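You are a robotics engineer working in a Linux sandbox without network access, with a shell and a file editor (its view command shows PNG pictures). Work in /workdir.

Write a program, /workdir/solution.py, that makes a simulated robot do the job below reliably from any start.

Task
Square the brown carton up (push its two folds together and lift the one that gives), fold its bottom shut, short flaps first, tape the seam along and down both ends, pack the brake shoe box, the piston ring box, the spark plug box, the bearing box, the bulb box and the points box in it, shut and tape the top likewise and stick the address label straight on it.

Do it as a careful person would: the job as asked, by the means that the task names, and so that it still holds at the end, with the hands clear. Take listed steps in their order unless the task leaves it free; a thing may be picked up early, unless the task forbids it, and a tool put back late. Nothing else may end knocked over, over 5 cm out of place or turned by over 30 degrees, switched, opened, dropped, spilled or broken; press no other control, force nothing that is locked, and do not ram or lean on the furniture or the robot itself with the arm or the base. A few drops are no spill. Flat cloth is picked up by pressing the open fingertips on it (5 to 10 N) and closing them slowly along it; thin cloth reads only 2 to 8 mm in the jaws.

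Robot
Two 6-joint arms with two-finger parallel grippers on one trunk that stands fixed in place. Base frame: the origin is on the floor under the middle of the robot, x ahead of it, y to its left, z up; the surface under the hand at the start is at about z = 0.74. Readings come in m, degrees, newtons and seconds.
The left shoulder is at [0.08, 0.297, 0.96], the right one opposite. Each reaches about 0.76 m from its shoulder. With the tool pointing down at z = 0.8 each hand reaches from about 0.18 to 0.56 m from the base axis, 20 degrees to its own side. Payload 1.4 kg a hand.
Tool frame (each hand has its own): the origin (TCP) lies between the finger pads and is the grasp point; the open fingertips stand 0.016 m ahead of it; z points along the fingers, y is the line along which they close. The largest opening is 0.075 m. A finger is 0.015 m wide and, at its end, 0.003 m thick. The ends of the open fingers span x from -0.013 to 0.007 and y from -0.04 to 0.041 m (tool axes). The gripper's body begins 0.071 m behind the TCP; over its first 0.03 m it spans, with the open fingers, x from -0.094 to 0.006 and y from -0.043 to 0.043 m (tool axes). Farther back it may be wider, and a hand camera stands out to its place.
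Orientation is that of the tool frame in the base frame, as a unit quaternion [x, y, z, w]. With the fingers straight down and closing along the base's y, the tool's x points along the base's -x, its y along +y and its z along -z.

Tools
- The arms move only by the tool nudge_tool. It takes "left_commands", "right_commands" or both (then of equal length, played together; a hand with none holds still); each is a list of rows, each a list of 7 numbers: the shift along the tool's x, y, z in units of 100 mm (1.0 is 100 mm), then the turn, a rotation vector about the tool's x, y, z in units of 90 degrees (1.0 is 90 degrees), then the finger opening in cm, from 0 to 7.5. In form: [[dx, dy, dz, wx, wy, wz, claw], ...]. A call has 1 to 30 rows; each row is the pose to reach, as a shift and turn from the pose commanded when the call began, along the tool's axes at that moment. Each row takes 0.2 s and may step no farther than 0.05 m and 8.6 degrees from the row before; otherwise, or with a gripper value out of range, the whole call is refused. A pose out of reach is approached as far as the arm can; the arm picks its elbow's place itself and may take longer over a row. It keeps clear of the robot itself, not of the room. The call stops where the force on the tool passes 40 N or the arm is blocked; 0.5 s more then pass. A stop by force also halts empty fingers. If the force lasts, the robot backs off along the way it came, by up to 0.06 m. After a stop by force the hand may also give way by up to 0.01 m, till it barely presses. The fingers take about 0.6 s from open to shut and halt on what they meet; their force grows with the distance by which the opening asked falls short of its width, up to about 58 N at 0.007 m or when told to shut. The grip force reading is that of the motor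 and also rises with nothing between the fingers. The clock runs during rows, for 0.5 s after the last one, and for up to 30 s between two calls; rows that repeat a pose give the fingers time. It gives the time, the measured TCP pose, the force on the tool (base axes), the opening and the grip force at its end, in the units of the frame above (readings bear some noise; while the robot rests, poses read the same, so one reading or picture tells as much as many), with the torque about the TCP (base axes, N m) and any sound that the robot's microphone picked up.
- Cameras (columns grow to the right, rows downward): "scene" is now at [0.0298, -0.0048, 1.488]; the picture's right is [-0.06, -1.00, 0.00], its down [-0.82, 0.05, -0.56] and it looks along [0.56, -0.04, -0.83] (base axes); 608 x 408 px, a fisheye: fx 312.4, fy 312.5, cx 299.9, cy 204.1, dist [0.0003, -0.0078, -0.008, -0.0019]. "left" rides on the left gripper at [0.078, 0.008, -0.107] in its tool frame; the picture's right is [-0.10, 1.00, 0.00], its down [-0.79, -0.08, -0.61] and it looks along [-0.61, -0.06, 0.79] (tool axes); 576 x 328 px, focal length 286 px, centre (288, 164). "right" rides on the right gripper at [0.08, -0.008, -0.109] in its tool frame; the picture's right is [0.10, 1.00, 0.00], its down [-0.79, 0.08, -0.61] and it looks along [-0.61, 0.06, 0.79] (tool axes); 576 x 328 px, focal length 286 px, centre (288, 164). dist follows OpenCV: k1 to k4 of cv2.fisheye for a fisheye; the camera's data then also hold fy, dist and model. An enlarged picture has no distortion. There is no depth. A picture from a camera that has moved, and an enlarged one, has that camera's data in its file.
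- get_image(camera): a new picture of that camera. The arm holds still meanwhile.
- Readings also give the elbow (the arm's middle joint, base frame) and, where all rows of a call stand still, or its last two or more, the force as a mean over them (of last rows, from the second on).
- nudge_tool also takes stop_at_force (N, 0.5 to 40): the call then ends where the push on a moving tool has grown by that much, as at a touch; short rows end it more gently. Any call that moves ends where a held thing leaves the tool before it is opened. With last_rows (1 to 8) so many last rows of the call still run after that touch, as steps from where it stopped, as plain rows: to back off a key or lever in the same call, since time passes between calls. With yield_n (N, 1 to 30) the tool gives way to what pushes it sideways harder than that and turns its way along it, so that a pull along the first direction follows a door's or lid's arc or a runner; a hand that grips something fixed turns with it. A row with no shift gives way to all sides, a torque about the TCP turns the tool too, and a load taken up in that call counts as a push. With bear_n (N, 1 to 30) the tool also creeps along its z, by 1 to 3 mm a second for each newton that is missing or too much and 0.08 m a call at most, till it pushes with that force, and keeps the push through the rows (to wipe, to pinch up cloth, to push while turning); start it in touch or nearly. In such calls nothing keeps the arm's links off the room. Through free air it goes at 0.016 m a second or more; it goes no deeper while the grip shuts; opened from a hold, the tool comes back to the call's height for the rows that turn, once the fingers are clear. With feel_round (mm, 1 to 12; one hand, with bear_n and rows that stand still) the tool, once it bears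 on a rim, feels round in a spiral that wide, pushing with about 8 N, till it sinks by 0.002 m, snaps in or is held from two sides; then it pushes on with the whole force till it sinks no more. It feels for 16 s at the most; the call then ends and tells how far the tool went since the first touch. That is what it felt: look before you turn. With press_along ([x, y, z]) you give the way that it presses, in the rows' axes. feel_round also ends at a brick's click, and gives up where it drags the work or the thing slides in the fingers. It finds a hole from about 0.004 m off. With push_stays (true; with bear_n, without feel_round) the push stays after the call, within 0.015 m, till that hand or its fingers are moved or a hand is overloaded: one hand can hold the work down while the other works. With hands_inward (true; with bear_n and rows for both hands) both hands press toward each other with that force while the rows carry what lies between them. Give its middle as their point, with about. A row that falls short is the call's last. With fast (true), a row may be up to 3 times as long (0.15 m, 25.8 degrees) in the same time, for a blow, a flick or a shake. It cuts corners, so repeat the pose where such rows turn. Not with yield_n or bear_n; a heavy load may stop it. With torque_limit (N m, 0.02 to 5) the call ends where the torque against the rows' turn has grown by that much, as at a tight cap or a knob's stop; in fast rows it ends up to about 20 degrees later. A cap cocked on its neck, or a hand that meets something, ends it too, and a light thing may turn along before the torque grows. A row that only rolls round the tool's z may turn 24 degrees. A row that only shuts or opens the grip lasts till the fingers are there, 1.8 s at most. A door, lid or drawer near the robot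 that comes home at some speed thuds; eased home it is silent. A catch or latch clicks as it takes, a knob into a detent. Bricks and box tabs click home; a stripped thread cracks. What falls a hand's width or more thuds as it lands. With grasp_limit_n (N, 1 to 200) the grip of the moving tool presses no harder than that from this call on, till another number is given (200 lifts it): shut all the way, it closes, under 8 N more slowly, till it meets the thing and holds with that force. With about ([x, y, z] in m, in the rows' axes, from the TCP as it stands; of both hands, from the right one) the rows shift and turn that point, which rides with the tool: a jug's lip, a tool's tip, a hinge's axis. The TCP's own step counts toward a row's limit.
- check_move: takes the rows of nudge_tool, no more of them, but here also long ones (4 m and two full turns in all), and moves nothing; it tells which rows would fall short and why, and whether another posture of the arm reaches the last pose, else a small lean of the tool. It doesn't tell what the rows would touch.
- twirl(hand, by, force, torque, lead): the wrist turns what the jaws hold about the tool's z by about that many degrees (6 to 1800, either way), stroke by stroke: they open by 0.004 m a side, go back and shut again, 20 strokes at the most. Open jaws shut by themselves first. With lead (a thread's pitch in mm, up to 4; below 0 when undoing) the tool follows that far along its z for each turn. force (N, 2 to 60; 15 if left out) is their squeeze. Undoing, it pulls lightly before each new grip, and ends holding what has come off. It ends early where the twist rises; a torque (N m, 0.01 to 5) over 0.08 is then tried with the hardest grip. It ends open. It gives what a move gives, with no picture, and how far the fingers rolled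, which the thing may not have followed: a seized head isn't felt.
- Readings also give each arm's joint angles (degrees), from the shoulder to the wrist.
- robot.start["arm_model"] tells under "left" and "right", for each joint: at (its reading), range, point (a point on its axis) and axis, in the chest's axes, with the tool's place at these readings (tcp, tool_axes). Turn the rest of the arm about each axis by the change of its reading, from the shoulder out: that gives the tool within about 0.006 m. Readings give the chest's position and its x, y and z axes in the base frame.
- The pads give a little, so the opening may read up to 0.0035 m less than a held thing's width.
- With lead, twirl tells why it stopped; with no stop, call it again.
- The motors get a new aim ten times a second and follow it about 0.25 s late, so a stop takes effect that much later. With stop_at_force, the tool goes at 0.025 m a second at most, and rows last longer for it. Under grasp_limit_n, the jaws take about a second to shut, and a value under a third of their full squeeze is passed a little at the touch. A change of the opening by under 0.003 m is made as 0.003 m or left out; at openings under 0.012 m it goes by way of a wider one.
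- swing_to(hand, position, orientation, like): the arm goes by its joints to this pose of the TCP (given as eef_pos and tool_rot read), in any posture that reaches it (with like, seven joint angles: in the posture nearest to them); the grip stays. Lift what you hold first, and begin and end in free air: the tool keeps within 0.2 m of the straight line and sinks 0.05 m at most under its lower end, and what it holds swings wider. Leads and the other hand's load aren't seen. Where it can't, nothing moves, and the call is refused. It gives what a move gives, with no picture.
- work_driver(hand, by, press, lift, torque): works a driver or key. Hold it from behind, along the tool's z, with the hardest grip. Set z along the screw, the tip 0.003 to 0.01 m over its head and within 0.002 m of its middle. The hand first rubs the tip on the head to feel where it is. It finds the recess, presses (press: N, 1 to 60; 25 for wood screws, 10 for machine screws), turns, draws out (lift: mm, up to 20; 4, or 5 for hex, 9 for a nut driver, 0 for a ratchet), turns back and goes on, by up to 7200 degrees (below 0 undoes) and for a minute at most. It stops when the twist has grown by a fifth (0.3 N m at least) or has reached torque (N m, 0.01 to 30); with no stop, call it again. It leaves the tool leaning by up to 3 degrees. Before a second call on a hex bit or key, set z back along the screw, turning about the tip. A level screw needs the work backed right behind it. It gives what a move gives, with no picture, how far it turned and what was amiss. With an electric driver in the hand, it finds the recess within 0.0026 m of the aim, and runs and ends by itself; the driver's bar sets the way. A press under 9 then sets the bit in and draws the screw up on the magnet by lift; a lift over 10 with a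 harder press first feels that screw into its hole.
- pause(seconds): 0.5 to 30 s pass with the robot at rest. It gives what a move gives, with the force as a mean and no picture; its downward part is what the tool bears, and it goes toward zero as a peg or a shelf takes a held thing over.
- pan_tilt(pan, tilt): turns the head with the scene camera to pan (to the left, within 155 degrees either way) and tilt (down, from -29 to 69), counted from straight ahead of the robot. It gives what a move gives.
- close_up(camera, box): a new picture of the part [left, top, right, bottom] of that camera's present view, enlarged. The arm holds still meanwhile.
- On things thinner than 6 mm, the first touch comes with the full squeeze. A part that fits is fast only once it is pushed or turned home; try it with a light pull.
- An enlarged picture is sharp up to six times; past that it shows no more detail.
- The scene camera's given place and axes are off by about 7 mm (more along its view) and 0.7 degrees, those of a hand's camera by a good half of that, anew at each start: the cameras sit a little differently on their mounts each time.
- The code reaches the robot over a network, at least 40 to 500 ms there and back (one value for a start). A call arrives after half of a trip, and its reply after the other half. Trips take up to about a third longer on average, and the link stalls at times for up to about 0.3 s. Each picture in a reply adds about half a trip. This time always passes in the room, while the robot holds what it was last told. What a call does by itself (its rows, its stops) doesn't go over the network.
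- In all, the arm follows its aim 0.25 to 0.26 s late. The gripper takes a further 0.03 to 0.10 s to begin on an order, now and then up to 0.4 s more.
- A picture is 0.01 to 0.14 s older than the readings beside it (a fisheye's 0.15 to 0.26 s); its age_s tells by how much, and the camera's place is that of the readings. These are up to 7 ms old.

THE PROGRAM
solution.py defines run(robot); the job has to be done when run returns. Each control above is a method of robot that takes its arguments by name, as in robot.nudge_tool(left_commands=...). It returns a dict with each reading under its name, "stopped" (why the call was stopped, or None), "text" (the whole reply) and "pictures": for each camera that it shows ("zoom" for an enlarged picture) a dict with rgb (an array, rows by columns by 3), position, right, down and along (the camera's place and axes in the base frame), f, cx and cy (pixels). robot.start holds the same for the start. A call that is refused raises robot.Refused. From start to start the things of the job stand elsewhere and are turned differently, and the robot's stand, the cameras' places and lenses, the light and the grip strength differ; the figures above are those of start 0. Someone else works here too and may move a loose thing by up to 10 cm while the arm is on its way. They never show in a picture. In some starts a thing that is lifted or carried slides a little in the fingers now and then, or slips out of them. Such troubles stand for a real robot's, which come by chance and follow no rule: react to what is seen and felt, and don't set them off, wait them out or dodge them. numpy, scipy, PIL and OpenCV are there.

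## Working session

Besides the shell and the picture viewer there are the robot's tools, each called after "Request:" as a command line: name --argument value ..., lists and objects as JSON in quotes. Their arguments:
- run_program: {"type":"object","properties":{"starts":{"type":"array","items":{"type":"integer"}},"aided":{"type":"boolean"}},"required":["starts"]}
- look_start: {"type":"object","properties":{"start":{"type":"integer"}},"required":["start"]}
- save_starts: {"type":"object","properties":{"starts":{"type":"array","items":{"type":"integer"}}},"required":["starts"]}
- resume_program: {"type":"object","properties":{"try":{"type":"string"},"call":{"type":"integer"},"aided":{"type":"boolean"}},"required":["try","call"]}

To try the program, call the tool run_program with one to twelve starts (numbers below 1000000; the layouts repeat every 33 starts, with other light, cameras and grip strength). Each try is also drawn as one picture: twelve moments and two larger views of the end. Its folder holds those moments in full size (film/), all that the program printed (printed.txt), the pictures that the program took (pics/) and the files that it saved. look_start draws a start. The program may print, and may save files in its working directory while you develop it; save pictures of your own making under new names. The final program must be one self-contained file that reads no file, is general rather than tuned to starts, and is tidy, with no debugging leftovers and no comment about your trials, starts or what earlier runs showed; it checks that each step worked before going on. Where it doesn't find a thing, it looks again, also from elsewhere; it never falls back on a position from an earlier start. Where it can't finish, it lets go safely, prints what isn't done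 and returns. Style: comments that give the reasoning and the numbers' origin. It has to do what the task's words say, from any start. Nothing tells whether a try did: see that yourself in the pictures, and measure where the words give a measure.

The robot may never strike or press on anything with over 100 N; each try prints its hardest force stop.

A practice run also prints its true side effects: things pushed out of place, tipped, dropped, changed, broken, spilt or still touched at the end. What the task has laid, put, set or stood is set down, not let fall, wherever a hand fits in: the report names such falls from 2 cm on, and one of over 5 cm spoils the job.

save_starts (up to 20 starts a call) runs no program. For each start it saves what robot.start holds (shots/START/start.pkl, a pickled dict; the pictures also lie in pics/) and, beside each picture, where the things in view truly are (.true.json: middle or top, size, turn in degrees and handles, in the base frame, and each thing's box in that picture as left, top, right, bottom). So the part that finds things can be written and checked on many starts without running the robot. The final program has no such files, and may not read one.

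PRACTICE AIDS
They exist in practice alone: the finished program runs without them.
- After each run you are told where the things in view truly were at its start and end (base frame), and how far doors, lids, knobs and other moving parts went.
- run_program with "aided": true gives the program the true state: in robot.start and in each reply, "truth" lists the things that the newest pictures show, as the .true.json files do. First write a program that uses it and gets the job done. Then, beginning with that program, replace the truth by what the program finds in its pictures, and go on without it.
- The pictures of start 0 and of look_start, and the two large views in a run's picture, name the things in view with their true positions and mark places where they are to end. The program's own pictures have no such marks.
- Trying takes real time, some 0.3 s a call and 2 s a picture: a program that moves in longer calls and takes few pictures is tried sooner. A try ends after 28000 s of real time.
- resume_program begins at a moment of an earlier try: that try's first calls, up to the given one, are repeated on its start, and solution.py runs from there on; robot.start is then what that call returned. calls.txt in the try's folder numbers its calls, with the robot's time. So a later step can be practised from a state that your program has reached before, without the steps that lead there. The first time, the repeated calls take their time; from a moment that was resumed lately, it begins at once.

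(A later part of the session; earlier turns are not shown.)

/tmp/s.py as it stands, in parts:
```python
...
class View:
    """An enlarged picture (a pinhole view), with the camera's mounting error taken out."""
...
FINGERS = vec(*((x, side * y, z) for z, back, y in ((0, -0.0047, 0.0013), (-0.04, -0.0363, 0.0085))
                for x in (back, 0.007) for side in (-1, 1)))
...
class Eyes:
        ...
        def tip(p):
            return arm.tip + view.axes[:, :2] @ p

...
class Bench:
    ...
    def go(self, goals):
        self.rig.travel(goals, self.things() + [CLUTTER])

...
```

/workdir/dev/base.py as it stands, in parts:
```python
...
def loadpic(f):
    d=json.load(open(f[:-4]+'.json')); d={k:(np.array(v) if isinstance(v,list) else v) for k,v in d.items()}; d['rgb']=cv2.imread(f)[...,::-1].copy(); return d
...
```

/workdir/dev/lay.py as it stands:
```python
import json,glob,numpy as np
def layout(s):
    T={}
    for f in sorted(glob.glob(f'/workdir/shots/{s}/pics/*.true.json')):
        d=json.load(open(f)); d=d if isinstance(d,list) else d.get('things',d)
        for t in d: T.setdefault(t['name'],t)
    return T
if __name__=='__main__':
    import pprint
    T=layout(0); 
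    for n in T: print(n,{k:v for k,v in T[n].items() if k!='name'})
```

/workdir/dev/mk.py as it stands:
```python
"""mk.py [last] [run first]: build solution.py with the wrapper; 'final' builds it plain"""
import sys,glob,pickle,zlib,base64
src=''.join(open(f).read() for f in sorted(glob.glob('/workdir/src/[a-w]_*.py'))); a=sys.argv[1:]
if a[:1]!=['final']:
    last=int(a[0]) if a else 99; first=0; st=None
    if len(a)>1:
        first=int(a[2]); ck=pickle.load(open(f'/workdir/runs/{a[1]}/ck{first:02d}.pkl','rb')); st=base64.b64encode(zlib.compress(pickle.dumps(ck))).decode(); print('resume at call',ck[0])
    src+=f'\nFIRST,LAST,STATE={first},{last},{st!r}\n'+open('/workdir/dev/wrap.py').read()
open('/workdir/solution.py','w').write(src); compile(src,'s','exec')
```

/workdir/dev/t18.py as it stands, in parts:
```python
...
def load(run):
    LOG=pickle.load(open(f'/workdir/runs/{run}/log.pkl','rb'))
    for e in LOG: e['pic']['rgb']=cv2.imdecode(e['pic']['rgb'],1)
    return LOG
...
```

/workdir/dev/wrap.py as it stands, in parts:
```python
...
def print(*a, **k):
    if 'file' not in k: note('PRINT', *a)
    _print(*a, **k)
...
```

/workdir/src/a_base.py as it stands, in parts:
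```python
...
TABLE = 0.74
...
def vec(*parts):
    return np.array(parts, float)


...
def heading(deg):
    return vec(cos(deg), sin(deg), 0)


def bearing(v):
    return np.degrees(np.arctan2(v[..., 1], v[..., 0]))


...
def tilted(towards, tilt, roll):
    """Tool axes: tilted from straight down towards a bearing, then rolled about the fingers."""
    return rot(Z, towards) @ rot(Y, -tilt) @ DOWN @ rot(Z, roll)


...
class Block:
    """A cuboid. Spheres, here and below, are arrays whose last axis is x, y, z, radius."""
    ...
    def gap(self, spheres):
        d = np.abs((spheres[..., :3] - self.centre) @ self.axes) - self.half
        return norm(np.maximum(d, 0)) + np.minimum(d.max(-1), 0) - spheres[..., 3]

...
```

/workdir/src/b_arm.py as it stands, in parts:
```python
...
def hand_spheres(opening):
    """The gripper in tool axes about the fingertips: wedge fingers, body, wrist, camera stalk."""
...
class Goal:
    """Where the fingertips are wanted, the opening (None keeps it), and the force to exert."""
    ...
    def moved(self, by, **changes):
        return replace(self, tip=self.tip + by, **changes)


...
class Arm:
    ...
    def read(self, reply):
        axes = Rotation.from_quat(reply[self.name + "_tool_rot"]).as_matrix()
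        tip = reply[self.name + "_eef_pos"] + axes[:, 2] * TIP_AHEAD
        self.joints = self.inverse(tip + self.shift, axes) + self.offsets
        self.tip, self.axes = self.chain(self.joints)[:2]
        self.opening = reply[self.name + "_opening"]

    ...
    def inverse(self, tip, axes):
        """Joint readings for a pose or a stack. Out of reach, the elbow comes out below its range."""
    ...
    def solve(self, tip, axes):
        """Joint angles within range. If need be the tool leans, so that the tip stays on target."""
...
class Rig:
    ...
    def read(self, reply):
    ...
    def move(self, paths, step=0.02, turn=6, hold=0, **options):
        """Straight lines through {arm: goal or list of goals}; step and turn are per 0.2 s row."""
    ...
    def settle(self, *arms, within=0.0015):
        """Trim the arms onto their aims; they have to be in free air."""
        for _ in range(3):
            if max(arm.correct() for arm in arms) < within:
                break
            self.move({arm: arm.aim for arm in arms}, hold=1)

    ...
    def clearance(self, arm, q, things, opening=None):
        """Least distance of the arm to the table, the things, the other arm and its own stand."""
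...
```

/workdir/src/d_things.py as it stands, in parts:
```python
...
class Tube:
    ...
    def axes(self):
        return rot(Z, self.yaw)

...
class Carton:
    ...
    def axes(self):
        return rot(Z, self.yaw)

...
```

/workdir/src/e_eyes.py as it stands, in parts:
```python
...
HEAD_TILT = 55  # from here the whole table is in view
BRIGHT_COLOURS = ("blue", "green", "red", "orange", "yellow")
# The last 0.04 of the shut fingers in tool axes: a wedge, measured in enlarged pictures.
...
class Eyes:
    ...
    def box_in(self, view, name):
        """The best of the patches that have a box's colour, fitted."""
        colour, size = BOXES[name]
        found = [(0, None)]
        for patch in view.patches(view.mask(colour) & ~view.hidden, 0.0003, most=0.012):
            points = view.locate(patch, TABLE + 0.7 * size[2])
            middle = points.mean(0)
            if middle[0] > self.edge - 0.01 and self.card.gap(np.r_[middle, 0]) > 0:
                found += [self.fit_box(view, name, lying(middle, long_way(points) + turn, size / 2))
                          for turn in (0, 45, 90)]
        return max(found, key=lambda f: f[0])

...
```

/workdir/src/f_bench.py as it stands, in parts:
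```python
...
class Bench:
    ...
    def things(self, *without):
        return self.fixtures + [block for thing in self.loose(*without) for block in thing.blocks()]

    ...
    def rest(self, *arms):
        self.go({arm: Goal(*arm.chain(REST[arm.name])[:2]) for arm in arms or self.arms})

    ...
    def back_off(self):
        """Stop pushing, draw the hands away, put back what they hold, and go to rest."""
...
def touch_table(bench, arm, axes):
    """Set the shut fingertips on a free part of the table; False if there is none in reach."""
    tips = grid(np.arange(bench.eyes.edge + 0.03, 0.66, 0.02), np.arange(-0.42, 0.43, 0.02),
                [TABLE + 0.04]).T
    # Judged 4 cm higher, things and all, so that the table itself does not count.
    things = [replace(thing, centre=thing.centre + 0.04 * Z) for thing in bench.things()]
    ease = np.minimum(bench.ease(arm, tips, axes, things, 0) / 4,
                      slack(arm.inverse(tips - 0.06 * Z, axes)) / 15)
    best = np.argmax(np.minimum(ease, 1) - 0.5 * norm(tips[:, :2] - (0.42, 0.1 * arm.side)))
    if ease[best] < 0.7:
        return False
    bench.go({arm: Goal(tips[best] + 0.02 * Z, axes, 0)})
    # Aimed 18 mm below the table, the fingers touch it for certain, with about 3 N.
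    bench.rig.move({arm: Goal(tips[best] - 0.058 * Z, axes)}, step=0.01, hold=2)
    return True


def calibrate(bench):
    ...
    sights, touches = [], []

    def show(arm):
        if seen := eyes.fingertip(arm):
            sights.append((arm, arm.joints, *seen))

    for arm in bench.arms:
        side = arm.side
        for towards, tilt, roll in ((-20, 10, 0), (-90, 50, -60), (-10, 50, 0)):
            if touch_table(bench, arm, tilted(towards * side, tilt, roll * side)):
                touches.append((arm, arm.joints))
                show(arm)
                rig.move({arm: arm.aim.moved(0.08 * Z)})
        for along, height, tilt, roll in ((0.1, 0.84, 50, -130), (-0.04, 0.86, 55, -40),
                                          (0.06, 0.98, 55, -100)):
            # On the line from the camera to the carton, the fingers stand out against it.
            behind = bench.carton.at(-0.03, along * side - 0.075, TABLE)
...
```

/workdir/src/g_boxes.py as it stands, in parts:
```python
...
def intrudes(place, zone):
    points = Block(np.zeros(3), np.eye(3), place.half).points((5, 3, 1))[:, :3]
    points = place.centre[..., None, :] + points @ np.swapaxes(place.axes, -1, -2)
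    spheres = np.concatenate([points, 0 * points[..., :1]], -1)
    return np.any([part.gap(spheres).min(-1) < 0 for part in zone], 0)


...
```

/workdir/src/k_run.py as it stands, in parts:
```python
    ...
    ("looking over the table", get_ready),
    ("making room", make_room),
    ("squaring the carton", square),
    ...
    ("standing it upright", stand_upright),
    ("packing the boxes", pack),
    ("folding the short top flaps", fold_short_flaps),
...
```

```bash
cd /workdir/dev; sed -i 's/points = Block(np.zeros(3), np.eye(3), place.half).points((5, 3, 1))\[:, :3\]/points = grid(np.linspace(-1, 1, 5), (-1, 0, 1), [0]).T * place.half/' ../src/g_boxes.py; (B=1 Q=1 python dry.py $(seq 0 16) > /tmp/a.txt 2>&1 & B=1 Q=1 python dry.py $(seq 17 32) > /tmp/b.txt 2>&1; wait); cat /tmp/a.txt /tmp/b.txt | grep -v "trying again" | sed "s/{'lean': ([0-9]*, 'left', \[[^]]*\], 'miss 0')}//; s/packing the boxes/P/; s/making room/R/" | cut -c1-330
```

```text
== start 0 0.243 -0.533
   R  {} l:poi(-2,22) >0.43,0.38 l:spa(-2,40) >0.42,0.44 l:pis(18,22) >0.37,0.29
   P   l:bul(10,20) l:poi(20,18) l:spa(20,22) l:bra(10,26) l:bea(34,22) >0.42,0.38 l:bea(0,20) l:pis(0,20)
== start 1 0.293 -0.633
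   R  {} l:spa(-2,40) >0.42,0.38 l:poi(-2,22) >0.44,0.32 l:bul(2,35) >0.35,0.30 l:pis(18,22) >0.33,0.38
   P   l:bul(10,20) l:spa(20,22) l:poi(20,18) l:bra(42,40,l7,s0) >0.44,0.36 l:bra(10,26) l:bea(10,20) l:pis(0,20)
== start 2 0.343 -0.533
   R TROUBLE the piston ring box can't be got at ['l:bul(-2,35)', '>0.41,0.38', 'l:spa(-2,40)', '>0.40,0.44', 'l:bea(18,22)', '>0.49,0.40', 'STUCK pis', 'STUCK pis', 'STUCK pis', 'STUCK pis']
== start 3 0.243 -0.633
   R  {} l:bea(-2,22) >0.42,0.38 l:bul(-2,35) >0.34,0.35 l:spa(-2,40,l-7,s0) >0.42,0.30 l:poi(26,14) >0.30,0.29 l:pis(38,22) >0.58,0.28
   P   l:poi(20,18) l:bul(10,20) l:spa(20,22) l:bra(10,26) l:bea(0,20) l:pis(10,20)
== start 4 0.343 -0.433
   R TROUBLE the piston ring box can't be got at ['l:spa(-2,40)', '>0.50,0.44', 'STUCK pis', 'STUCK pis', 'STUCK pis', 'STUCK pis']
== start 5 0.293 -0.583
   R  {} l:pis(50,22) >0.45,0.44
   P   l:spa(20,22) l:poi(30,18) l:bul(-10,35) >0.44,0.35 l:bul(10,20) l:bra(30,40,l-7,s0) >0.45,0.35 l:bra(10,26) l:bea(0,20) l:pis(0,20)
== start 6 0.243 -0.583
   R  {} l:pis(-2,22) >0.46,0.38 l:bea(50,22) >0.39,0.30
   P   l:bul(10,20) l:poi(20,18) l:bra(25,26) l:spa(54,40,l-7,s0) >0.39,0.43 l:spa(20,22) l:bea(0,20) l:pis(0,20)
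== start 7 0.343 -0.583
   R  {} l:pis(-2,22) >0.40,0.36 l:spa(-2,40) >0.41,0.29 l:poi(42,22) >0.50,0.30
   P   l:spa(20,22) l:poi(20,18) l:bul(-2,35,l7,s0) >0.46,0.43 l:bul(10,20) l:bra(38,40) >0.50,0.32 l:bra(10,26) l:bea(0,20) l:pis(0,20)
== start 8 0.193 -0.483
   R  {} l:poi(-2,22) >0.40,0.40 l:bul(-2,35) >0.40,0.47 l:bea(-2,22) >0.47,0.41 l:pis(-2,22) >0.34,0.35
   P   l:poi(20,18) l:bul(10,20) l:bra(10,26) l:spa(20,22) l:bea(0,20) l:pis(0,20)
== start 9 0.243 -0.483
   R  {} l:poi(10,22) >0.40,0.38 l:bea(-2,22) >0.46,0.41 l:pis(14,22) >0.33,0.38
   P   l:poi(20,18) l:bul(10,20) l:spa(20,22) l:bra(-2,40,l7,s0) >0.43,0.32 l:bra(10,26) l:bea(0,20) l:pis(0,20)
== start 10 0.293 -0.483
   R  {} l:bra(-2,40) >0.42,0.40 l:pis(-2,22) >0.33,0.36
   P  {'lean': (11, 'left', [0.36, 0.1, 0.96], 'miss 0'), 'lspa': -0.011} l:bra(10,26) l:bul(10,20) l:poi(20,18) TURN spa l:spa(42,40) >0.42,0.38 l:spa(20,22) l:bea(34,22) >0.42,0.38 l:bea(0,20) l:pis(0,20)
== start 11 0.293 -0.533
   R  {} l:poi(-2,22) >0.42,0.35 l:bea(-2,22) >0.50,0.35
   P   l:spa(20,22) l:poi(20,18) l:bul(10,20) l:bra(2,40,l-16,s0) >0.39,0.38 l:bra(10,26) l:bea(0,20) l:pis(30,28) >0.42,0.38 l:pis(0,20)
== start 12 0.293 -0.533
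   R  {} l:bul(-2,35) >0.39,0.41 l:bea(-2,22) >0.47,0.44 l:poi(46,14) >0.35,0.47
   P  {'lean': (11, 'left', [0.36, 0.1, 0.96], 'miss 0'), 'lbra': -0.015} l:poi(20,18) l:bul(10,20) l:spa(20,22) TURN bra l:bra(42,40) >0.42,0.35 l:bra(10,26) l:bea(0,20) l:pis(0,20)
== start 13 0.243 -0.583
   R  {} l:bea(-2,22) >0.36,0.36 l:bul(-2,35) >0.34,0.44 l:pis(-2,22) >0.51,0.33 l:poi(10,22) >0.40,0.29
   P  {'lean': (11, 'left', [0.36, 0.1, 0.96], 'miss 0'), 'lspa': -0.011} l:bul(10,20) l:poi(20,18) l:bra(10,26) TURN spa l:spa(42,40) >0.45,0.40 l:spa(20,22) l:bea(0,20) l:pis(0,20)
== start 14 0.243 -0.483
   R  {} l:bul(-2,35) >0.37,0.36 l:pis(-2,22) >0.46,0.48 l:bea(26,22) >0.31,0.41
   P   l:spa(20,22) l:bra(10,26) l:bul(-2,35) >0.42,0.38 l:bul(10,20) l:poi(42,14) >0.42,0.38 l:poi(20,18) l:bea(0,20) l:pis(0,20)
== start 15 0.193 -0.433
   R  {} l:bul(-2,35) >0.34,0.41 l:poi(-2,22) >0.44,0.47 l:pis(-2,22) >0.25,0.43
   P   l:bul(10,20) l:poi(20,18) l:spa(20,22) l:bra(10,26) l:bea(0,20) l:pis(0,20)
== start 16 0.293 -0.533
   R  {} l:bul(-2,35) >0.42,0.38 l:pis(34,22) >0.41,0.44
   P   l:poi(20,18) l:spa(20,22) l:bul(54,35) >0.44,0.36 l:bul(10,20) l:bra(46,40) >0.42,0.35 l:bra(10,26) l:bea(26,22) >0.42,0.36 l:bea(0,20) l:pis(0,20)
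== start 17 0.343 -0.483
   R  {} l:bul(-2,35) >0.40,0.38 l:bea(-2,22) >0.47,0.41 l:pis(-2,22) >0.46,0.50
   P  {'lean': (13, 'left', [0.39, 0.1, 0.96], 'miss 0'), 'lspa': -0.01} l:bul(10,20) l:poi(20,18) l:bra(-6,40,l16,s0) >0.43,0.32 l:bra(10,26) TURN spa l:spa(54,40,l7,s0) >0.40,0.35 l:spa(20,22) l:bea(0,20) l:pis(0,20)
== start 18 0.193 -0.583
   R  {} l:poi(-2,22) >0.46,0.41 l:spa(-2,40) >0.49,0.35 l:pis(-2,22) >0.32,0.36 l:bra(22,40) >0.56,0.44
   P   l:bul(10,20) l:poi(20,18) l:spa(20,22) l:bra(10,26) l:bea(0,20) l:pis(0,20)
== start 19 0.193 -0.533
   R  {} l:pis(-2,22) >0.41,0.40 l:spa(-2,40) >0.49,0.33 l:poi(10,22) >0.49,0.41
   P   l:bul(10,20) l:bra(10,26) l:spa(20,22) l:poi(20,18) l:bea(26,22) >0.43,0.32 l:bea(0,20) l:pis(0,20)
== start 20 0.193 -0.533
   R  {} l:poi(-2,22) >0.44,0.40 l:spa(-2,40) >0.41,0.45 l:pis(-2,22) >0.34,0.30 l:bea(14,22) >0.50,0.45
   P   l:bul(10,20) l:spa(20,22) l:poi(20,18) l:bra(10,26) l:bea(0,20) l:pis(0,20)
== start 21 0.293 -0.433
   R  {} l:poi(34,14) >0.42,0.52
   P   l:bul(10,20) l:poi(20,18) l:spa(20,22) l:bra(34,40,l-7,s0) >0.42,0.38 l:bra(10,26) l:bea(42,22) >0.42,0.38 l:bea(0,20) l:pis(30,28) >0.42,0.38 l:pis(0,20)
== start 22 0.193 -0.433
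   R  {} l:bea(-2,22) >0.37,0.43 l:bul(-2,35) >0.44,0.45 l:pis(2,22) >0.52,0.47
   P   l:poi(15,18) l:spa(20,22) l:bul(10,20) l:bra(25,26) l:bea(0,20) l:pis(0,20)
== start 23 0.243 -0.633
   R  {} l:bra(-2,40) >0.43,0.36 l:poi(22,14) >0.48,0.30 l:pis(30,28) >0.54,0.38 r:bea(38,22) >0.33,0.28
   P   l:spa(20,22) l:bra(10,26) l:poi(20,18) l:bul(-2,35,l-16,s0) >0.42,0.38 l:bul(10,20) l:bea(20,20) l:pis(0,20)
== start 24 0.193 -0.483
   R  {} l:pis(-2,22) >0.40,0.40 l:spa(-2,40) >0.34,0.32
   P   l:poi(20,18) l:spa(20,22) l:bra(10,26) l:bul(38,35) >0.44,0.32 l:bul(10,20) l:bea(0,20) l:pis(0,20)
== start 25 0.293 -0.483
   R  {} l:poi(-2,22) >0.42,0.40 l:spa(10,40) >0.50,0.48
   P   l:poi(20,18) l:bul(10,20) l:spa(20,22) l:bra(10,26) l:bea(0,20) l:pis(50,22) >0.42,0.38 l:pis(0,20)
== start 26 0.193 -0.633
   R  {} l:poi(-2,22) >0.41,0.38 l:spa(-2,40) >0.43,0.32 l:bea(-2,22) >0.34,0.38 l:bra(-2,40) >0.53,0.36 l:pis(-10,28) >0.26,0.38
   P   l:bul(10,20) l:poi(20,18) l:spa(20,22) l:bra(10,26) l:bea(0,20) l:pis(0,20)
== start 27 0.293 -0.533
   R  {} l:spa(-2,40) >0.41,0.43 l:bea(14,22) >0.33,0.38
   P   l:spa(20,22) l:bul(10,20) l:poi(20,18) l:bra(22,22,l7,s0) >0.44,0.38 l:bra(10,26) l:bea(0,20) l:pis(30,28) >0.42,0.38 l:pis(0,20)
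== start 28 0.243 -0.633
   R  {} l:poi(-2,22) >0.42,0.38 l:bra(-2,40) >0.28,0.36 l:pis(10,22) >0.58,0.36 r:bea(30,22) >0.31,0.26 l:bea(-2,22) >0.58,0.29
   P   l:bra(10,26) l:bul(10,20) l:poi(20,18) l:spa(20,22) l:bea(0,20) l:pis(10,20)
== start 29 0.193 -0.583
   R  {} l:pis(-2,22) >0.41,0.38 l:bea(-2,22) >0.47,0.43 l:spa(14,40) >0.37,0.44 l:poi(26,22) >0.35,0.32
   P   l:bul(10,20) l:poi(20,18) l:spa(20,22) l:bra(-5,26) l:bea(0,20) l:pis(0,20)
== start 30 0.243 -0.583
   R  {} l:poi(-2,22) >0.42,0.40 l:bul(-2,35) >0.33,0.43 l:bea(-2,22) >0.46,0.32 l:pis(38,22) >0.54,0.30
   P   l:bul(10,20) l:bra(10,26) l:poi(20,18) l:spa(20,22) l:bea(0,20) l:pis(0,20)
== start 31 0.293 -0.483
   R  {} l:poi(-2,22) >0.38,0.38 l:bea(-2,22) >0.47,0.40 l:spa(-2,40) >0.35,0.50 l:bul(22,35) >0.56,0.40
   P   l:poi(20,18) l:spa(20,22) l:bra(10,26) l:bul(10,20) l:bea(0,20) l:pis(34,22) >0.42,0.38 l:pis(0,20)
== start 32 0.293 -0.633
   R TROUBLE the points box can't be got at ['l:spa(-2,40)', '>0.42,0.38', 'l:bea(2,22)', '>0.47,0.33', 'l:pis(50,22,l0,s20)', '>0.33,0.38', 'STUCK poi', 'l:bra(26,40)', '>0.57,0.36', 'STUCK poi', 'STUCK poi', 'STUCK poi', 'STUCK poi']
```

```bash
cd /workdir/dev; python - <<'E'
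s=open('mk.py').read()
s=s.replace("    src+=f'\\nFIRST","    if os.environ.get('X'): src+=open(os.environ['X']).read()\n    src+=f'\\nFIRST").replace("import sys,","import os,sys,")
open('mk.py','w').write(s)
E
cat > x1.py <<'E'

def trial(bench):
    rig,arm,name=bench.rig,bench.left,'piston ring box'
    for tilt,roll,jaws in ((66,90,0),(62,45,0),(57,0,0),(45,0,0)):
        box=bench.see(name); out=bearing(box.centre-arm.base); axes=tilted(out,tilt,roll)
        top=box.centre+box.half[2]*Z-(0.012 if roll else .018)*heading(out); top=top-(FINGERS@axes[2]).min()*Z
        g=Goal(top,axes,jaws); print(tilt,roll,arm.inverse(top,axes).round(),rig.clearance(arm,arm.solve(top,axes),bench.things(box)))
        try:
            bench.go({arm:g.moved(.07*Z)}); rig.move({arm:g.moved(.012*Z)},step=.012); rig.settle(arm)
            rig.move({arm:[g,replace(g,push=-2.5*Z)]},step=.004,hold=2)
            for d in (.01,.02,.03): rig.move({arm:g.moved(-d*heading(out),push=-2.5*Z)},step=.004)
            rig.move({arm:[g.moved(-d*heading(out)),g.moved(-d*heading(out)+.07*Z)]}); bench.rest()
        except Trouble as e: print(e); bench.back_off()
    bench.see(name)
STEPS=(STEPS[0],('trial',trial))
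E
X=x1.py python mk.py
```

```text
(no output)
```

Request:
run_program --starts '[2]' --aided true

```text
start 2: the program ran to its end; ended at 171 s after 135 calls; force stops 4, the hardest at 43 N; side effects: none; picture: runs/054_start2/film.png
truly, at the start (base frame, m): brown carton middle [0.47, -0.02, 0.742], turned -87.0 degrees; brake shoe box middle [0.731, 0.26, 0.758], turned 60.0 degrees; brown carton inside top [0.425, -0.022, 0.818], turned -87.0 degrees; piston ring box middle [0.749, 0.058, 0.749], turned 79.0 degrees; spark plug box middle [0.492, 0.28, 0.753], turned 49.0 degrees; bearing box middle [0.592, 0.182, 0.751], turned -28.0 degrees; bulb box middle [0.473, 0.189, 0.759], turned 166.0 degrees; points box middle [0.681, 0.403, 0.752], turned -51.0 degrees; address label middle [0.767, -0.427, 0.815], turned -77.0 degrees; brown carton back bottom flap middle [0.387, -0.174, 0.751], turned to 0.0 degrees (shut 90.0, open 0.0); brown carton front bottom flap middle [0.381, -0.024, 0.742], turned to 0.0 degrees (shut 90.0, open 0.0); brown carton left bottom flap middle [0.383, 0.011, 0.748], turned to 0.0 degrees (shut 90.0, open 0.0); brown carton back wall middle [0.476, -0.17, 0.751], turned to 178.0 degrees (shut 90.0, open 0.0); brown carton left wall middle [0.468, 0.015, 0.748], turned to 2.0 degrees (shut 90.0, open 0.0); brown carton back top flap middle [0.565, -0.166, 0.751], turned to 0.0 degrees (shut 90.0, open 0.0); brown carton front top flap middle [0.558, -0.016, 0.742], turned to 0.0 degrees (shut 90.0, open 0.0)
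truly, at the end (base frame, m): brown carton middle [0.47, -0.02, 0.742], turned -87.0 degrees; brake shoe box middle [0.731, 0.26, 0.758], turned 60.0 degrees; brown carton inside top [0.425, -0.022, 0.818], turned -87.0 degrees; piston ring box middle [0.749, 0.058, 0.749], turned 79.0 degrees; spark plug box middle [0.492, 0.28, 0.753], turned 49.0 degrees; bearing box middle [0.592, 0.182, 0.751], turned -28.0 degrees; bulb box middle [0.472, 0.188, 0.759], turned 167.0 degrees; points box middle [0.681, 0.403, 0.752], turned -51.0 degrees; address label middle [0.767, -0.427, 0.815], turned -77.0 degrees; brown carton left wall middle [0.468, 0.015, 0.748], turned to 2.0 degrees (shut 90.0, open 0.0); brown carton left bottom flap middle [0.383, 0.011, 0.748], turned to 0.0 degrees (shut 90.0, open 0.0); brown carton left top flap middle [0.553, 0.019, 0.748], turned to 0.0 degrees (shut 90.0, open 0.0); brown carton front bottom flap middle [0.381, -0.024, 0.742], turned to 0.0 degrees (shut 90.0, open 0.0); brown carton front top flap middle [0.558, -0.016, 0.742], turned to 0.0 degrees (shut 90.0, open 0.0); brown carton back wall middle [0.476, -0.17, 0.751], turned to 178.0 degrees (shut 90.0, open 0.0); brown carton back bottom flap middle [0.387, -0.174, 0.751], turned to 0.0 degrees (shut 90.0, open 0.0)
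truly, parts that move: brown carton back bottom flap turns from 90 (shut) to 0 (open) degrees: 0 at the start, 0 to 0 on the way, 0 at the end; brown carton front bottom flap turns from 90 (shut) to 0 (open) degrees: 0 at the start, 0 to 0 on the way, 0 at the end; brown carton left bottom flap turns from 90 (shut) to 0 (open) degrees: 0 at the start, 0 to 0 on the way, 0 at the end; brown carton back wall turns from 90 (shut) to 0 (open) degrees: 178 at the start, 178 to 178 on the way, 178 at the end; brown carton left wall turns from 90 (shut) to 0 (open) degrees: 2 at the start, 2 to 2 on the way, 2 at the end; brown carton back top flap turns from 90 (shut) to 0 (open) degrees: 0 at the start, 0 to 0 on the way, 0 at the end; brown carton front top flap turns from 90 (shut) to 0 (open) degrees: 0 at the start, 0 to 0 on the way, 0 at the end; brown carton left top flap turns from 90 (shut) to 0 (open) degrees: 0 at the start, 0 to 0 on the way, 0 at the end
stopped in row 9 (left hand): the force on the tool passed its limit at 43 N (the readings are from after the stop); the commanded pose is now the measured one; trying again
stopped in row 9 (left hand): the force on the tool passed its limit at 40 N (the readings are from after the stop); the commanded pose is now the measured one; trying again
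stopped in row 9 (left hand): the force on the tool passed its limit at 40 N (the readings are from after the stop); the commanded pose is now the measured one; trying again
Stopped: stopped in row 7 (left hand): the force on the tool passed its limit at 40 N (the readings are from after the stop); the commanded pose is now the measured one. Not done: looking over the table, trial
calls 135 t 171.3 real 221
```

```bash
cd /workdir/runs; d=$(ls -d 054*); sed -n '/===== 1/,$p' $d/log.txt | cut -c1-420 | sed 's/| T.*//'
```

```text
(no output)
```

```bash
cd /workdir/runs; d=$(ls -d 054*); head -50 $d/log.txt | cut -c1-200 | sed 's/| T.*//'
```

```text
  0    0.0 ===== 0 looking over the table real 0
  6    4.9 carton Tube [ 0.468 -0.011  2.5    0.   ] T[ 0.47  -0.02   0.742] y3 t0 
  7    4.9 label [ 0.759 -0.412  0.815] y13 err [-8. 15.  0.] 0
 12    4.9 brake shoe box [0.773 0.991 0.758] y90 err [ 42. 731.   0.] 30
 13    4.9 bulb box [1.058 0.902 0.759] y78 err [585. 713.   0.] 2
 14    4.9 spark plug box [0.488 0.288 0.753] y48 err [-4.  8.  0.] -1
 15    4.9 points box [0.674 0.411 0.752] y-51 err [-7.  8.  0.] 0
 16    4.9 bearing box [0.586 0.191 0.751] y-27 err [-6.  9.  0.] 1
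 17    4.9 piston ring box [0.742 0.068 0.749] y79 err [-7. 10.  0.] -0
 18    4.9 gun [ 0.543 -0.342  0.769] y8 err [-4. 13.  0.] 0
 19    4.9 > calibrate
 21   19.2      l [0.416 0.139 0.741] e[ 4 -1 19] r1 o0.0 
 22   19.2 tip left [0.416 0.139 0.741] None
 23   21.0      l [0.409 0.142 0.796] e[-3  2 -6] r1 o0.0 
 25   27.8      l [0.413 0.131 0.755] e[ 1 -9 33] r4 o0.0 
 26   27.8 tip left [0.413 0.131 0.755] [-12.2  -3.2]
 27   29.6      l [0.407 0.139 0.797] e[-5 -1 -5] r2 o0.0 
 29   36.6    ! stopped in row 9 (left hand): the force on the tool passed its limit at 43 N (the readings are from after the stop); the commanded pose is now the measured one stopped in row 9 (left h
 29   36.6      l [0.459 0.135 0.756] e[0 0 0] r0 o0.0 
 29   36.6 PRINT stopped in row 9 (left hand): the force on the tool passed its limit at 43 N (the readings are from after the stop); the commanded pose is now the measured one; trying again
 30   37.4      l [0.459 0.134 0.756] e[ 0 -1  0] r0 o0.0 r [ 0.494 -0.299  1.131] e[0 0 0] r0 o75.1 
 31   38.9      l [0.444 0.137 0.783] e[ 1 -1 -5] r1 o0.0 
 35   46.1 ===== 0 looking over the table real 58
 39   47.2 carton Tube [ 0.469 -0.01   2.     0.   ] T[ 0.47  -0.02   0.742] y3 t0 
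 40   47.2 label [ 0.759 -0.412  0.815] y13 err [-8. 15.  0.] 0
 43   47.2 brake shoe box [0.725 0.269 0.758] y60 err [-6.  9.  0.] -0
 44   47.2 bulb box [0.468 0.197 0.759] y-12 err [-4.  9.  0.] 1
 45   47.2 spark plug box [0.488 0.288 0.753] y48 err [-4.  8.  0.] -1
 46   47.2 points box [0.674 0.41  0.752] y-51 err [-7.  7.  0.] 0
 47   47.2 bearing box [0.586 0.191 0.751] y-28 err [-6.  9.  0.] 0
 48   47.2 piston ring box [0.742 0.068 0.749] y79 err [-7. 10.  0.] 0
 49   47.2 gun [ 0.543 -0.342  0.769] y9 err [-4. 13.  0.] 1
 50   47.2 > calibrate
 52   60.1      l [0.416 0.139 0.742] e[ 4 -1 20] r1 o0.0 
 53   60.1 tip left [0.416 0.139 0.742] None
 54   61.9      l [0.409 0.143 0.795] e[-3  3 -7] r1 o0.0 
 56   68.0      l [0.374 0.219 0.741] e[ 2 -1 19] r2 o0.0 
 57   68.0 tip left [0.374 0.219 0.741] [-9.5 -4.7]
 58   69.8      l [0.368 0.219 0.798] e[-4 -1 -4] r1 o0.0 
 60   78.4    ! stopped in row 9 (left hand): the force on the tool passed its limit at 40 N (the readings are from after the stop); the commanded pose is now the measured one stopped in row 9 (left h
 60   78.4      l [0.458 0.132 0.756] e[0 0 0] r0 o0.0 
 60   78.4 PRINT stopped in row 9 (left hand): the force on the tool passed its limit at 40 N (the readings are from after the stop); the commanded pose is now the measured one; trying again
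 61   79.3      l [0.458 0.132 0.756] e[0 0 0] r0 o0.0 r [ 0.494 -0.299  1.132] e[0 0 0] r0 o75.1 
 62   80.7      l [0.444 0.135 0.784] e[ 2  1 -4] r0 o0.0 
 66   88.0 ===== 0 looking over the table real 108
 70   89.1 carton Tube [ 0.469 -0.011  2.5    0.   ] T[ 0.47  -0.02   0.742] y3 t0 
 71   89.1 label [ 0.759 -0.412  0.815] y13 err [-8. 15.  0.] 0
 74   89.1 brake shoe box [0.725 0.269 0.758] y59 err [-6.  9.  0.] -1
 76   89.1 bulb box None
 77   89.1 spark plug box [0.488 0.289 0.753] y48 err [-4.  9.  0.] -1
```

View /workdir/runs/054_start2/film.png

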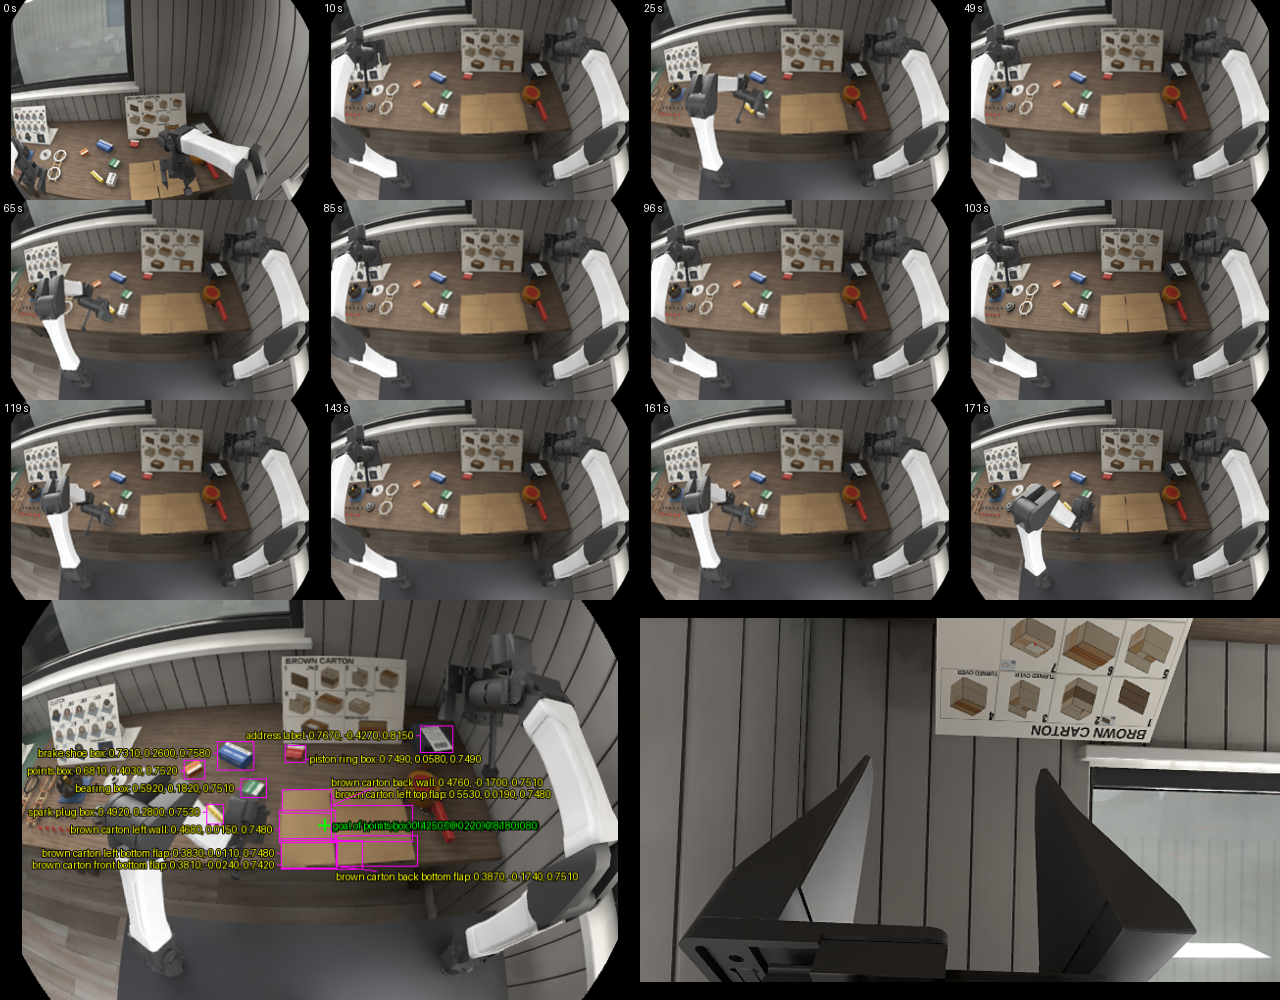

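```bash
cd /workdir/dev; cat > ed.py <<'E'
def sub(f,a,b,n=1):
    f='/workdir/src/'+[g for g in __import__('os').listdir('/workdir/src') if g.startswith(f+'_')][0] if len(f)==1 else f
    s=open(f).read(); assert s.count(a)>=1,(f,a); open(f,'w').write(s.replace(a,b) if n==0 else s.replace(a,b,n))
def cut(f,a,b,new):
    f='/workdir/src/'+[g for g in __import__('os').listdir('/workdir/src') if g.startswith(f+'_')][0] if len(f)==1 else f
    s=open(f).read(); i=s.index(a); j=s.index(b,i) if b else len(s); open(f,'w').write(s[:i]+new+s[j:])
E
python - <<'E'
from ed import *
sub('f',"(-90, 50, -60), (-10, 50, 0))","(-90, 48, -60), (-10, 36, 0))")
sub('f',"""    bench.rig.move({arm: Goal(tips[best] - 0.058 * Z, axes)}, step=0.01, hold=2)""","""    bench.rig.move({arm: Goal(tips[best] - 0.02 * Z, axes)}, step=0.012)
    bench.rig.move({arm: Goal(tips[best] - 0.058 * Z, axes)}, step=0.005, hold=2)""")
sub('f',"""    # Judged 4 cm higher, things and all, so that the table itself does not count.
    things = [replace(thing, centre=thing.centre + 0.04 * Z) for thing in bench.things()]""","""    # Judged 4 cm higher, things and all, so that the table itself does not count. Until now the
    # hand's place is in doubt by 1.5 cm.
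    things = [Block(thing.centre + 0.04 * Z, thing.axes, thing.half + 0.008) for thing in bench.things()]""")
sub('e',"""            if middle[0] > self.edge - 0.01 and self.card.gap(np.r_[middle, 0]) > 0:""","""            if (-0.01 < middle[0] - self.edge < 0.55 and middle[1] < self.wall + STATION
                    and self.card.gap(np.r_[middle, 0]) > 0):""")
sub('e','''BRIGHT_COLOURS =''','''STATION = 1.1  # this job has so much of the table, from the wall; beyond lie another job's parts
BRIGHT_COLOURS =''')
E
X=x1.py python mk.py; cat > lg.sh <<'E'
#!/bin/bash
# lg.sh RUN FROM [TO]: part of a log
d=$(ls -d /workdir/runs/$1*|head -1); sed -n "/===== $2 /,/===== ${3:-99} /p" $d/log.txt | sed 's/(the readings are from.*//' | cut -c1-${W:-170} | if [ -z "$T" ]; then sed 's/| T.*//'; else cat; fi
E
chmod +x lg.sh
```

```text
(no output)
```

Request:
run_program --starts '[2]' --aided true

```text
start 2: the program ran to its end; ended at 200 s after 123 calls; force stops 0; side effects: none; picture: runs/055_start2/film.png
truly, at the start (base frame, m): brown carton middle [0.47, -0.02, 0.742], turned -87.0 degrees; brake shoe box middle [0.731, 0.26, 0.758], turned 60.0 degrees; brown carton inside top [0.425, -0.022, 0.818], turned -87.0 degrees; piston ring box middle [0.749, 0.058, 0.749], turned 79.0 degrees; spark plug box middle [0.492, 0.28, 0.753], turned 49.0 degrees; bearing box middle [0.592, 0.182, 0.751], turned -28.0 degrees; bulb box middle [0.473, 0.189, 0.759], turned 166.0 degrees; points box middle [0.681, 0.403, 0.752], turned -51.0 degrees; address label middle [0.767, -0.427, 0.815], turned -77.0 degrees; brown carton back bottom flap middle [0.387, -0.174, 0.751], turned to 0.0 degrees (shut 90.0, open 0.0); brown carton front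 bottom flap middle [0.381, -0.024, 0.742], turned to 0.0 degrees (shut 90.0, open 0.0); brown carton left bottom flap middle [0.383, 0.011, 0.748], turned to 0.0 degrees (shut 90.0, open 0.0); brown carton back wall middle [0.476, -0.17, 0.751], turned to 178.0 degrees (shut 90.0, open 0.0); brown carton left wall middle [0.468, 0.015, 0.748], turned to 2.0 degrees (shut 90.0, open 0.0); brown carton back top flap middle [0.565, -0.166, 0.751], turned to 0.0 degrees (shut 90.0, open 0.0); brown carton front top flap middle [0.558, -0.016, 0.742], turned to 0.0 degrees (shut 90.0, open 0.0)
truly, at the end (base frame, m): brown carton middle [0.462, -0.02, 0.742], turned -86.0 degrees; brake shoe box middle [0.731, 0.26, 0.758], turned 60.0 degrees; brown carton inside top [0.417, -0.023, 0.819], turned -86.0 degrees; piston ring box middle [0.753, 0.057, 0.749], turned 77.0 degrees; spark plug box middle [0.492, 0.28, 0.753], turned 49.0 degrees; bearing box middle [0.578, 0.19, 0.751], turned -28.0 degrees; bulb box middle [0.473, 0.189, 0.759], turned 166.0 degrees; points box middle [0.681, 0.403, 0.752], turned -51.0 degrees; address label middle [0.767, -0.427, 0.815], turned -77.0 degrees; red tape gun middle [0.547, -0.355, 0.769], turned 8.0 degrees; brown carton back wall middle [0.473, -0.169, 0.751], turned to 178.0 degrees (shut 90.0, open 0.0); brown carton back bottom flap middle [0.384, -0.176, 0.751], turned to 0.0 degrees (shut 90.0, open 0.0); brown carton back top flap middle [0.562, -0.163, 0.751], turned to 0.0 degrees (shut 90.0, open 0.0); steel plate middle [0.493, 0.59, 0.753], turned -80.0 degrees; plate rest middle [0.568, 0.59, 0.746], turned -90.0 degrees
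truly, parts that move: brown carton back bottom flap turns from 90 (shut) to 0 (open) degrees: 0 at the start, 0 to 0 on the way, 0 at the end; brown carton front bottom flap turns from 90 (shut) to 0 (open) degrees: 0 at the start, 0 to 0 on the way, 0 at the end; brown carton left bottom flap turns from 90 (shut) to 0 (open) degrees: 0 at the start, 0 to 0 on the way, 0 at the end; brown carton back wall turns from 90 (shut) to 0 (open) degrees: 178 at the start, 178 to 178 on the way, 178 at the end; brown carton left wall turns from 90 (shut) to 0 (open) degrees: 2 at the start, 2 to 2 on the way, 2 at the end; brown carton back top flap turns from 90 (shut) to 0 (open) degrees: 0 at the start, 0 to 0 on the way, 0 at the end; brown carton front top flap turns from 90 (shut) to 0 (open) degrees: 0 at the start, 0 to 0 on the way, -0 at the end; brown carton left top flap turns from 90 (shut) to 0 (open) degrees: 0 at the start, 0 to 0.4 on the way, 0.4 at the end
66 90 [ 25.  77.  66. -30.  96. -88.] 0.013257559148519338
62 45 [ 23.  74.  58. -16.  95. -43.] -0.005724004833189328
57 0 [20. 75. 48. -3. 92.  1.] 0.008905211964385096
45 0 [20. 89. -9. 54. 92.  1.] 0.018330561502657328
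Done.
calls 123 t 199.0 real 214
```

```bash
cd /workdir/dev; W=520 ./lg.sh 055 0 | grep -v "^.\{16\} [lr] \[.*e\[.*F\?xx" | tail -n +12 | awk '/===== 1/{p=1} p||/box|tip|gun|label|carton/'
```

```text
 21   19.0 tip left [0.395 0.138 0.742] None
 26   29.2 tip left [0.375 0.259 0.739] [-8.5 -5.3]
 31   39.3 tip left [0.414 0.137 0.749] None
 35   48.6 tip left [0.386 0.008 0.844] [-15.8   4.8]
 37   53.8 tip left [ 0.377 -0.105  0.863] [-21.5   2. ]
 39   57.4 tip left [ 0.311 -0.021  0.979] [-15.8   5.8]
 44   70.6 tip right [ 0.375 -0.32   0.74 ] [-13.3   3. ]
 49   81.4 tip right [0.374 0.142 0.756] None
 52   88.7 tip right [ 0.389 -0.163  0.84 ] [-5.2 -3.3]
 54   93.9 tip right [ 0.373 -0.04   0.857] [-0.5  3. ]
 56   97.5 tip right [ 0.315 -0.1    0.978] [-5.5  0.5]
 60  101.4 carton Tube [ 0.469 -0.021  2.25   1.   ] T[ 0.47  -0.02   0.742] y3 t0 
 61  101.4 label [ 0.764 -0.425  0.815] y14 err [-3.  2.  0.] 1
 64  101.4 brake shoe box [0.725 0.261 0.758] y60 err [-6.  1.  0.] -0
 65  101.4 bulb box [0.47  0.19  0.759] y-14 err [-3.  1.  0.] -0
 66  101.4 spark plug box [0.488 0.281 0.753] y-131 err [-4.  1.  0.] -0
 67  101.4 points box [0.675 0.403 0.752] y-51 err [-6. -0.  0.] -0
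 68  101.4 bearing box [0.587 0.183 0.751] y-28 err [-5.  1.  0.] -0
 69  101.4 piston ring box [0.744 0.059 0.749] y79 err [-5.  1.  0.] 0
 70  101.4 gun [ 0.547 -0.355  0.769] y9 err [ 0. -0.  0.] 1
 71  101.4 ===== 1 trial real 127
 71  101.4 mount [  5.265 -10.578  -7.455  -0.574   0.26   -0.137] [(array([ 0.074, -0.311,  0.424,  1.884, -1.1  ,  0.   ]), array([10.169,  6.178, -1.456])), (array([-0.053,  0.549,  0.226,  3.301, -1.693,  0.   ]), array([16.952, -6.412,  1.406]))] 0.3440000000000002 -0.5839999999999999 [0.449 0.03  0.   ] [(array([ 0.896, -0.14 ]), array([0.1  , 0.244])), (array([0.574, 0.602]), array([0.138, 0.062])), (array([0.502, 0.726]), array([0.046, 0.022])), (array([0.652, 0.704]), array([0.048, 0.024])), (array([0.764,
 72  101.4 piston ring box [0.744 0.059 0.749] y79 err [-5.  1.  0.] 0
 72  101.4 PRINT 66 90 [ 25.  77.  66. -30.  96. -88.] 0.013257559148519338
 74  114.8      l [0.732 0.064 0.773] e[0 1 2] r1 o0.0 
 75  115.9      l [0.733 0.064 0.773] e[1 1 2] r1 o0.0 
 76  116.9      l [0.733 0.063 0.772] e[0 0 1] r1 o0.0 
 77  119.0      l [0.733 0.062 0.762] e[ 1 -1  3] r0 F2 o0.0 
 78  120.2      l [0.728 0.064 0.762] e[ 5 -2  3] r2 F2 o0.0 
 79  121.5      l [0.716 0.07  0.756] e[ 2  0 -4] r1 F2 o0.0 
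 80  122.7      l [0.707 0.073 0.755] e[ 3  0 -5] r2 F2 o0.0 
 81  124.4      l [0.706 0.073 0.82 ] e[  2   0 -10] r1 o0.0 
 83  130.1 piston ring box [0.744 0.059 0.749] y79 err [-5.  1.  0.] 0
 83  130.1 PRINT 62 45 [ 23.  74.  58. -16.  95. -43.] -0.005724004833189328
 85  137.3      l [0.731 0.065 0.779] e[-2  2  3] r1 o0.0 
 86  138.4      l [0.734 0.064 0.778] e[2 1 3] r0 o0.0 
 87  139.4      l [0.734 0.063 0.778] e[1 0 3] r0 o0.0 
 88  140.5      l [0.735 0.062 0.779] e[ 2 -1  4] r1 o0.0 
 89  142.7      l [0.733 0.063 0.766] e[ 1 -1  2] r1 F2 o0.0 
 90  143.9      l [0.73  0.064 0.766] e[ 7 -2  3] r2 F2 o0.0 
 91  145.2      l [0.717 0.07  0.759] e[ 4  1 -4] r1 F2 o0.0 
 92  146.4      l [0.705 0.076 0.755] e[ 1  3 -8] r1 F2 o0.0 
 93  148.1      l [0.706 0.076 0.821] e[  2   2 -12] r1 o0.0 
 97  153.2 piston ring box [0.747 0.058 0.749] y77 err [-6.  1.  0.] -0
 97  153.2 PRINT 57 0 [20. 75. 48. -3. 92.  1.] 0.008905211964385096
 99  160.6      l [0.734 0.066 0.789] e[ 4  1 13] r1 o0.0 
100  161.6      l [0.732 0.065 0.78 ] e[2 1 4] r1 o0.0 
101  162.7      l [0.732 0.064 0.778] e[1 0 2] r1 o0.0 
102  163.7      l [0.729 0.065 0.772] e[-1  0 -4] r0 o0.0 
103  165.6      l [0.731 0.063 0.767] e[ 0 -1  3] r1 F2 o0.0 
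104  166.8      l [0.719 0.068 0.753] e[ -2   0 -11] r1 F2 o0.0 
105  168.1      l [0.709 0.071 0.752] e[ -2   0 -12] r0 F2 o0.0 
106  169.3      l [0.7   0.075 0.751] e[ -2   0 -13] r0 F2 o0.0 
107  171.0      l [0.695 0.077 0.807] e[ -7   2 -27] r1 o0.0 
109  176.1 piston ring box [0.747 0.058 0.749] y77 err [-6.  1.  0.] -0
109  176.1 PRINT 45 0 [20. 89. -9. 54. 92.  1.] 0.018330561502657328
111  183.3      l [0.734 0.065 0.789] e[ 3  1 14] r6 o0.0 
112  184.3      l [0.732 0.066 0.777] e[1 1 2] r6 o0.0 
113  185.4      l [0.73  0.066 0.77 ] e[-1  2 -5] r5 o0.0 
114  186.5      l [0.73  0.064 0.775] e[0 0 0] r5 o0.0 
115  188.4      l [0.725 0.066 0.751] e[ -5   1 -11] r4 F2 o0.0 
116  189.7      l [0.72  0.067 0.752] e[ -1   0 -11] r2 F2 o0.0 
117  191.0      l [0.713 0.07  0.751] e[  1  -1 -12] r1 F2 o0.0 
118  192.2      l [0.702 0.073 0.75 ] e[  0  -1 -13] r0 F2 o0.0 
119  193.9      l [0.7   0.074 0.817] e[ -2   0 -16] r0 o0.0 
123  199.0 piston ring box [0.747 0.059 0.749] y77 err [-6.  2.  0.] -0
123  199.0 PRINT Done.
123  199.0 END real 214
```

```bash
cd /workdir/dev; cat > x1.py <<'E'

def trial(bench):
    rig,arm=bench.rig,bench.left
    for tilt,roll in ((30,0),(50,0),(58,0),(66,0),(66,20),(66,-20)):
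        axes=tilted(3,tilt,roll); g=Goal(vec(.63,.34,.742),axes,0)
        hs=hand_spheres(0); low=(hs[:,:3]@axes[2]-hs[:,3]); z=TABLE-low.min(); g.tip[2]=z
        print(tilt,roll,'model touches at',z,hs[low.argmin()])
        try:
            bench.go({arm:g.moved(.06*Z)}); rig.move({arm:g.moved(.012*Z)},step=.012); rig.settle(arm)
            for d in (0,.01,.02,.03): rig.move({arm:g.moved(-d*Z)},step=.003,hold=1)
            print('true',arm.tip[2],'lowest model point',(hs[:,:3]@arm.axes[2]-hs[:,3]).min()+arm.tip[2])
            rig.move({arm:g.moved(.06*Z)})
        except Trouble as e: print(e); bench.back_off()
    bench.rest()
STEPS=(STEPS[0],('trial',trial))
E
X=x1.py python mk.py 9 055_start2 1
cat > rep.py <<'E'
"""replay of recorded vision calls"""
exec(open('/workdir/dev/base.py').read())
def thaw(o):
    if isinstance(o, tuple) and o[0] == '@': return globals()[o[1]](**thaw(o[2]))
    if isinstance(o, dict): return {k: thaw(v) for k, v in o.items()}
    if isinstance(o, list): return [thaw(v) for v in o]
    return o
def records(run):
    d=glob.glob(f'/workdir/runs/{run}*')[0]; f=open(d+'/eyes.pkl','rb'); out=[]
    while True:
        try: r=pickle.load(f)
        except EOFError: return out
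        r['dir']=d; r['state']=thaw(r['state']); r['args']=thaw(r['args']); r['result']=thaw(r['result']); out.append(r)
def pic(r,n): return loadpic(glob.glob(r['dir']+'/pics/%03d_*zoom*.png'%n)[0])
def viewof(r,k=-1,shrink=2):
    n,h=r['views'][k]; e=r['state']['eyes']; v=View(pic(r,n),e['mount'],e['cast'],shrink); v.hidden=np.unpackbits(h)[:v.hidden.size].reshape(v.shape)>0; return v
E
ls ../runs/055_start2/pics | head -8; ls ../runs/055_start2/pics | wc -l
```

```text
resume at call 71
000_left.json
000_left.png
000_right.json
000_right.png
000_scene.json
000_scene.png
003_scene.json
003_scene.png
104
```

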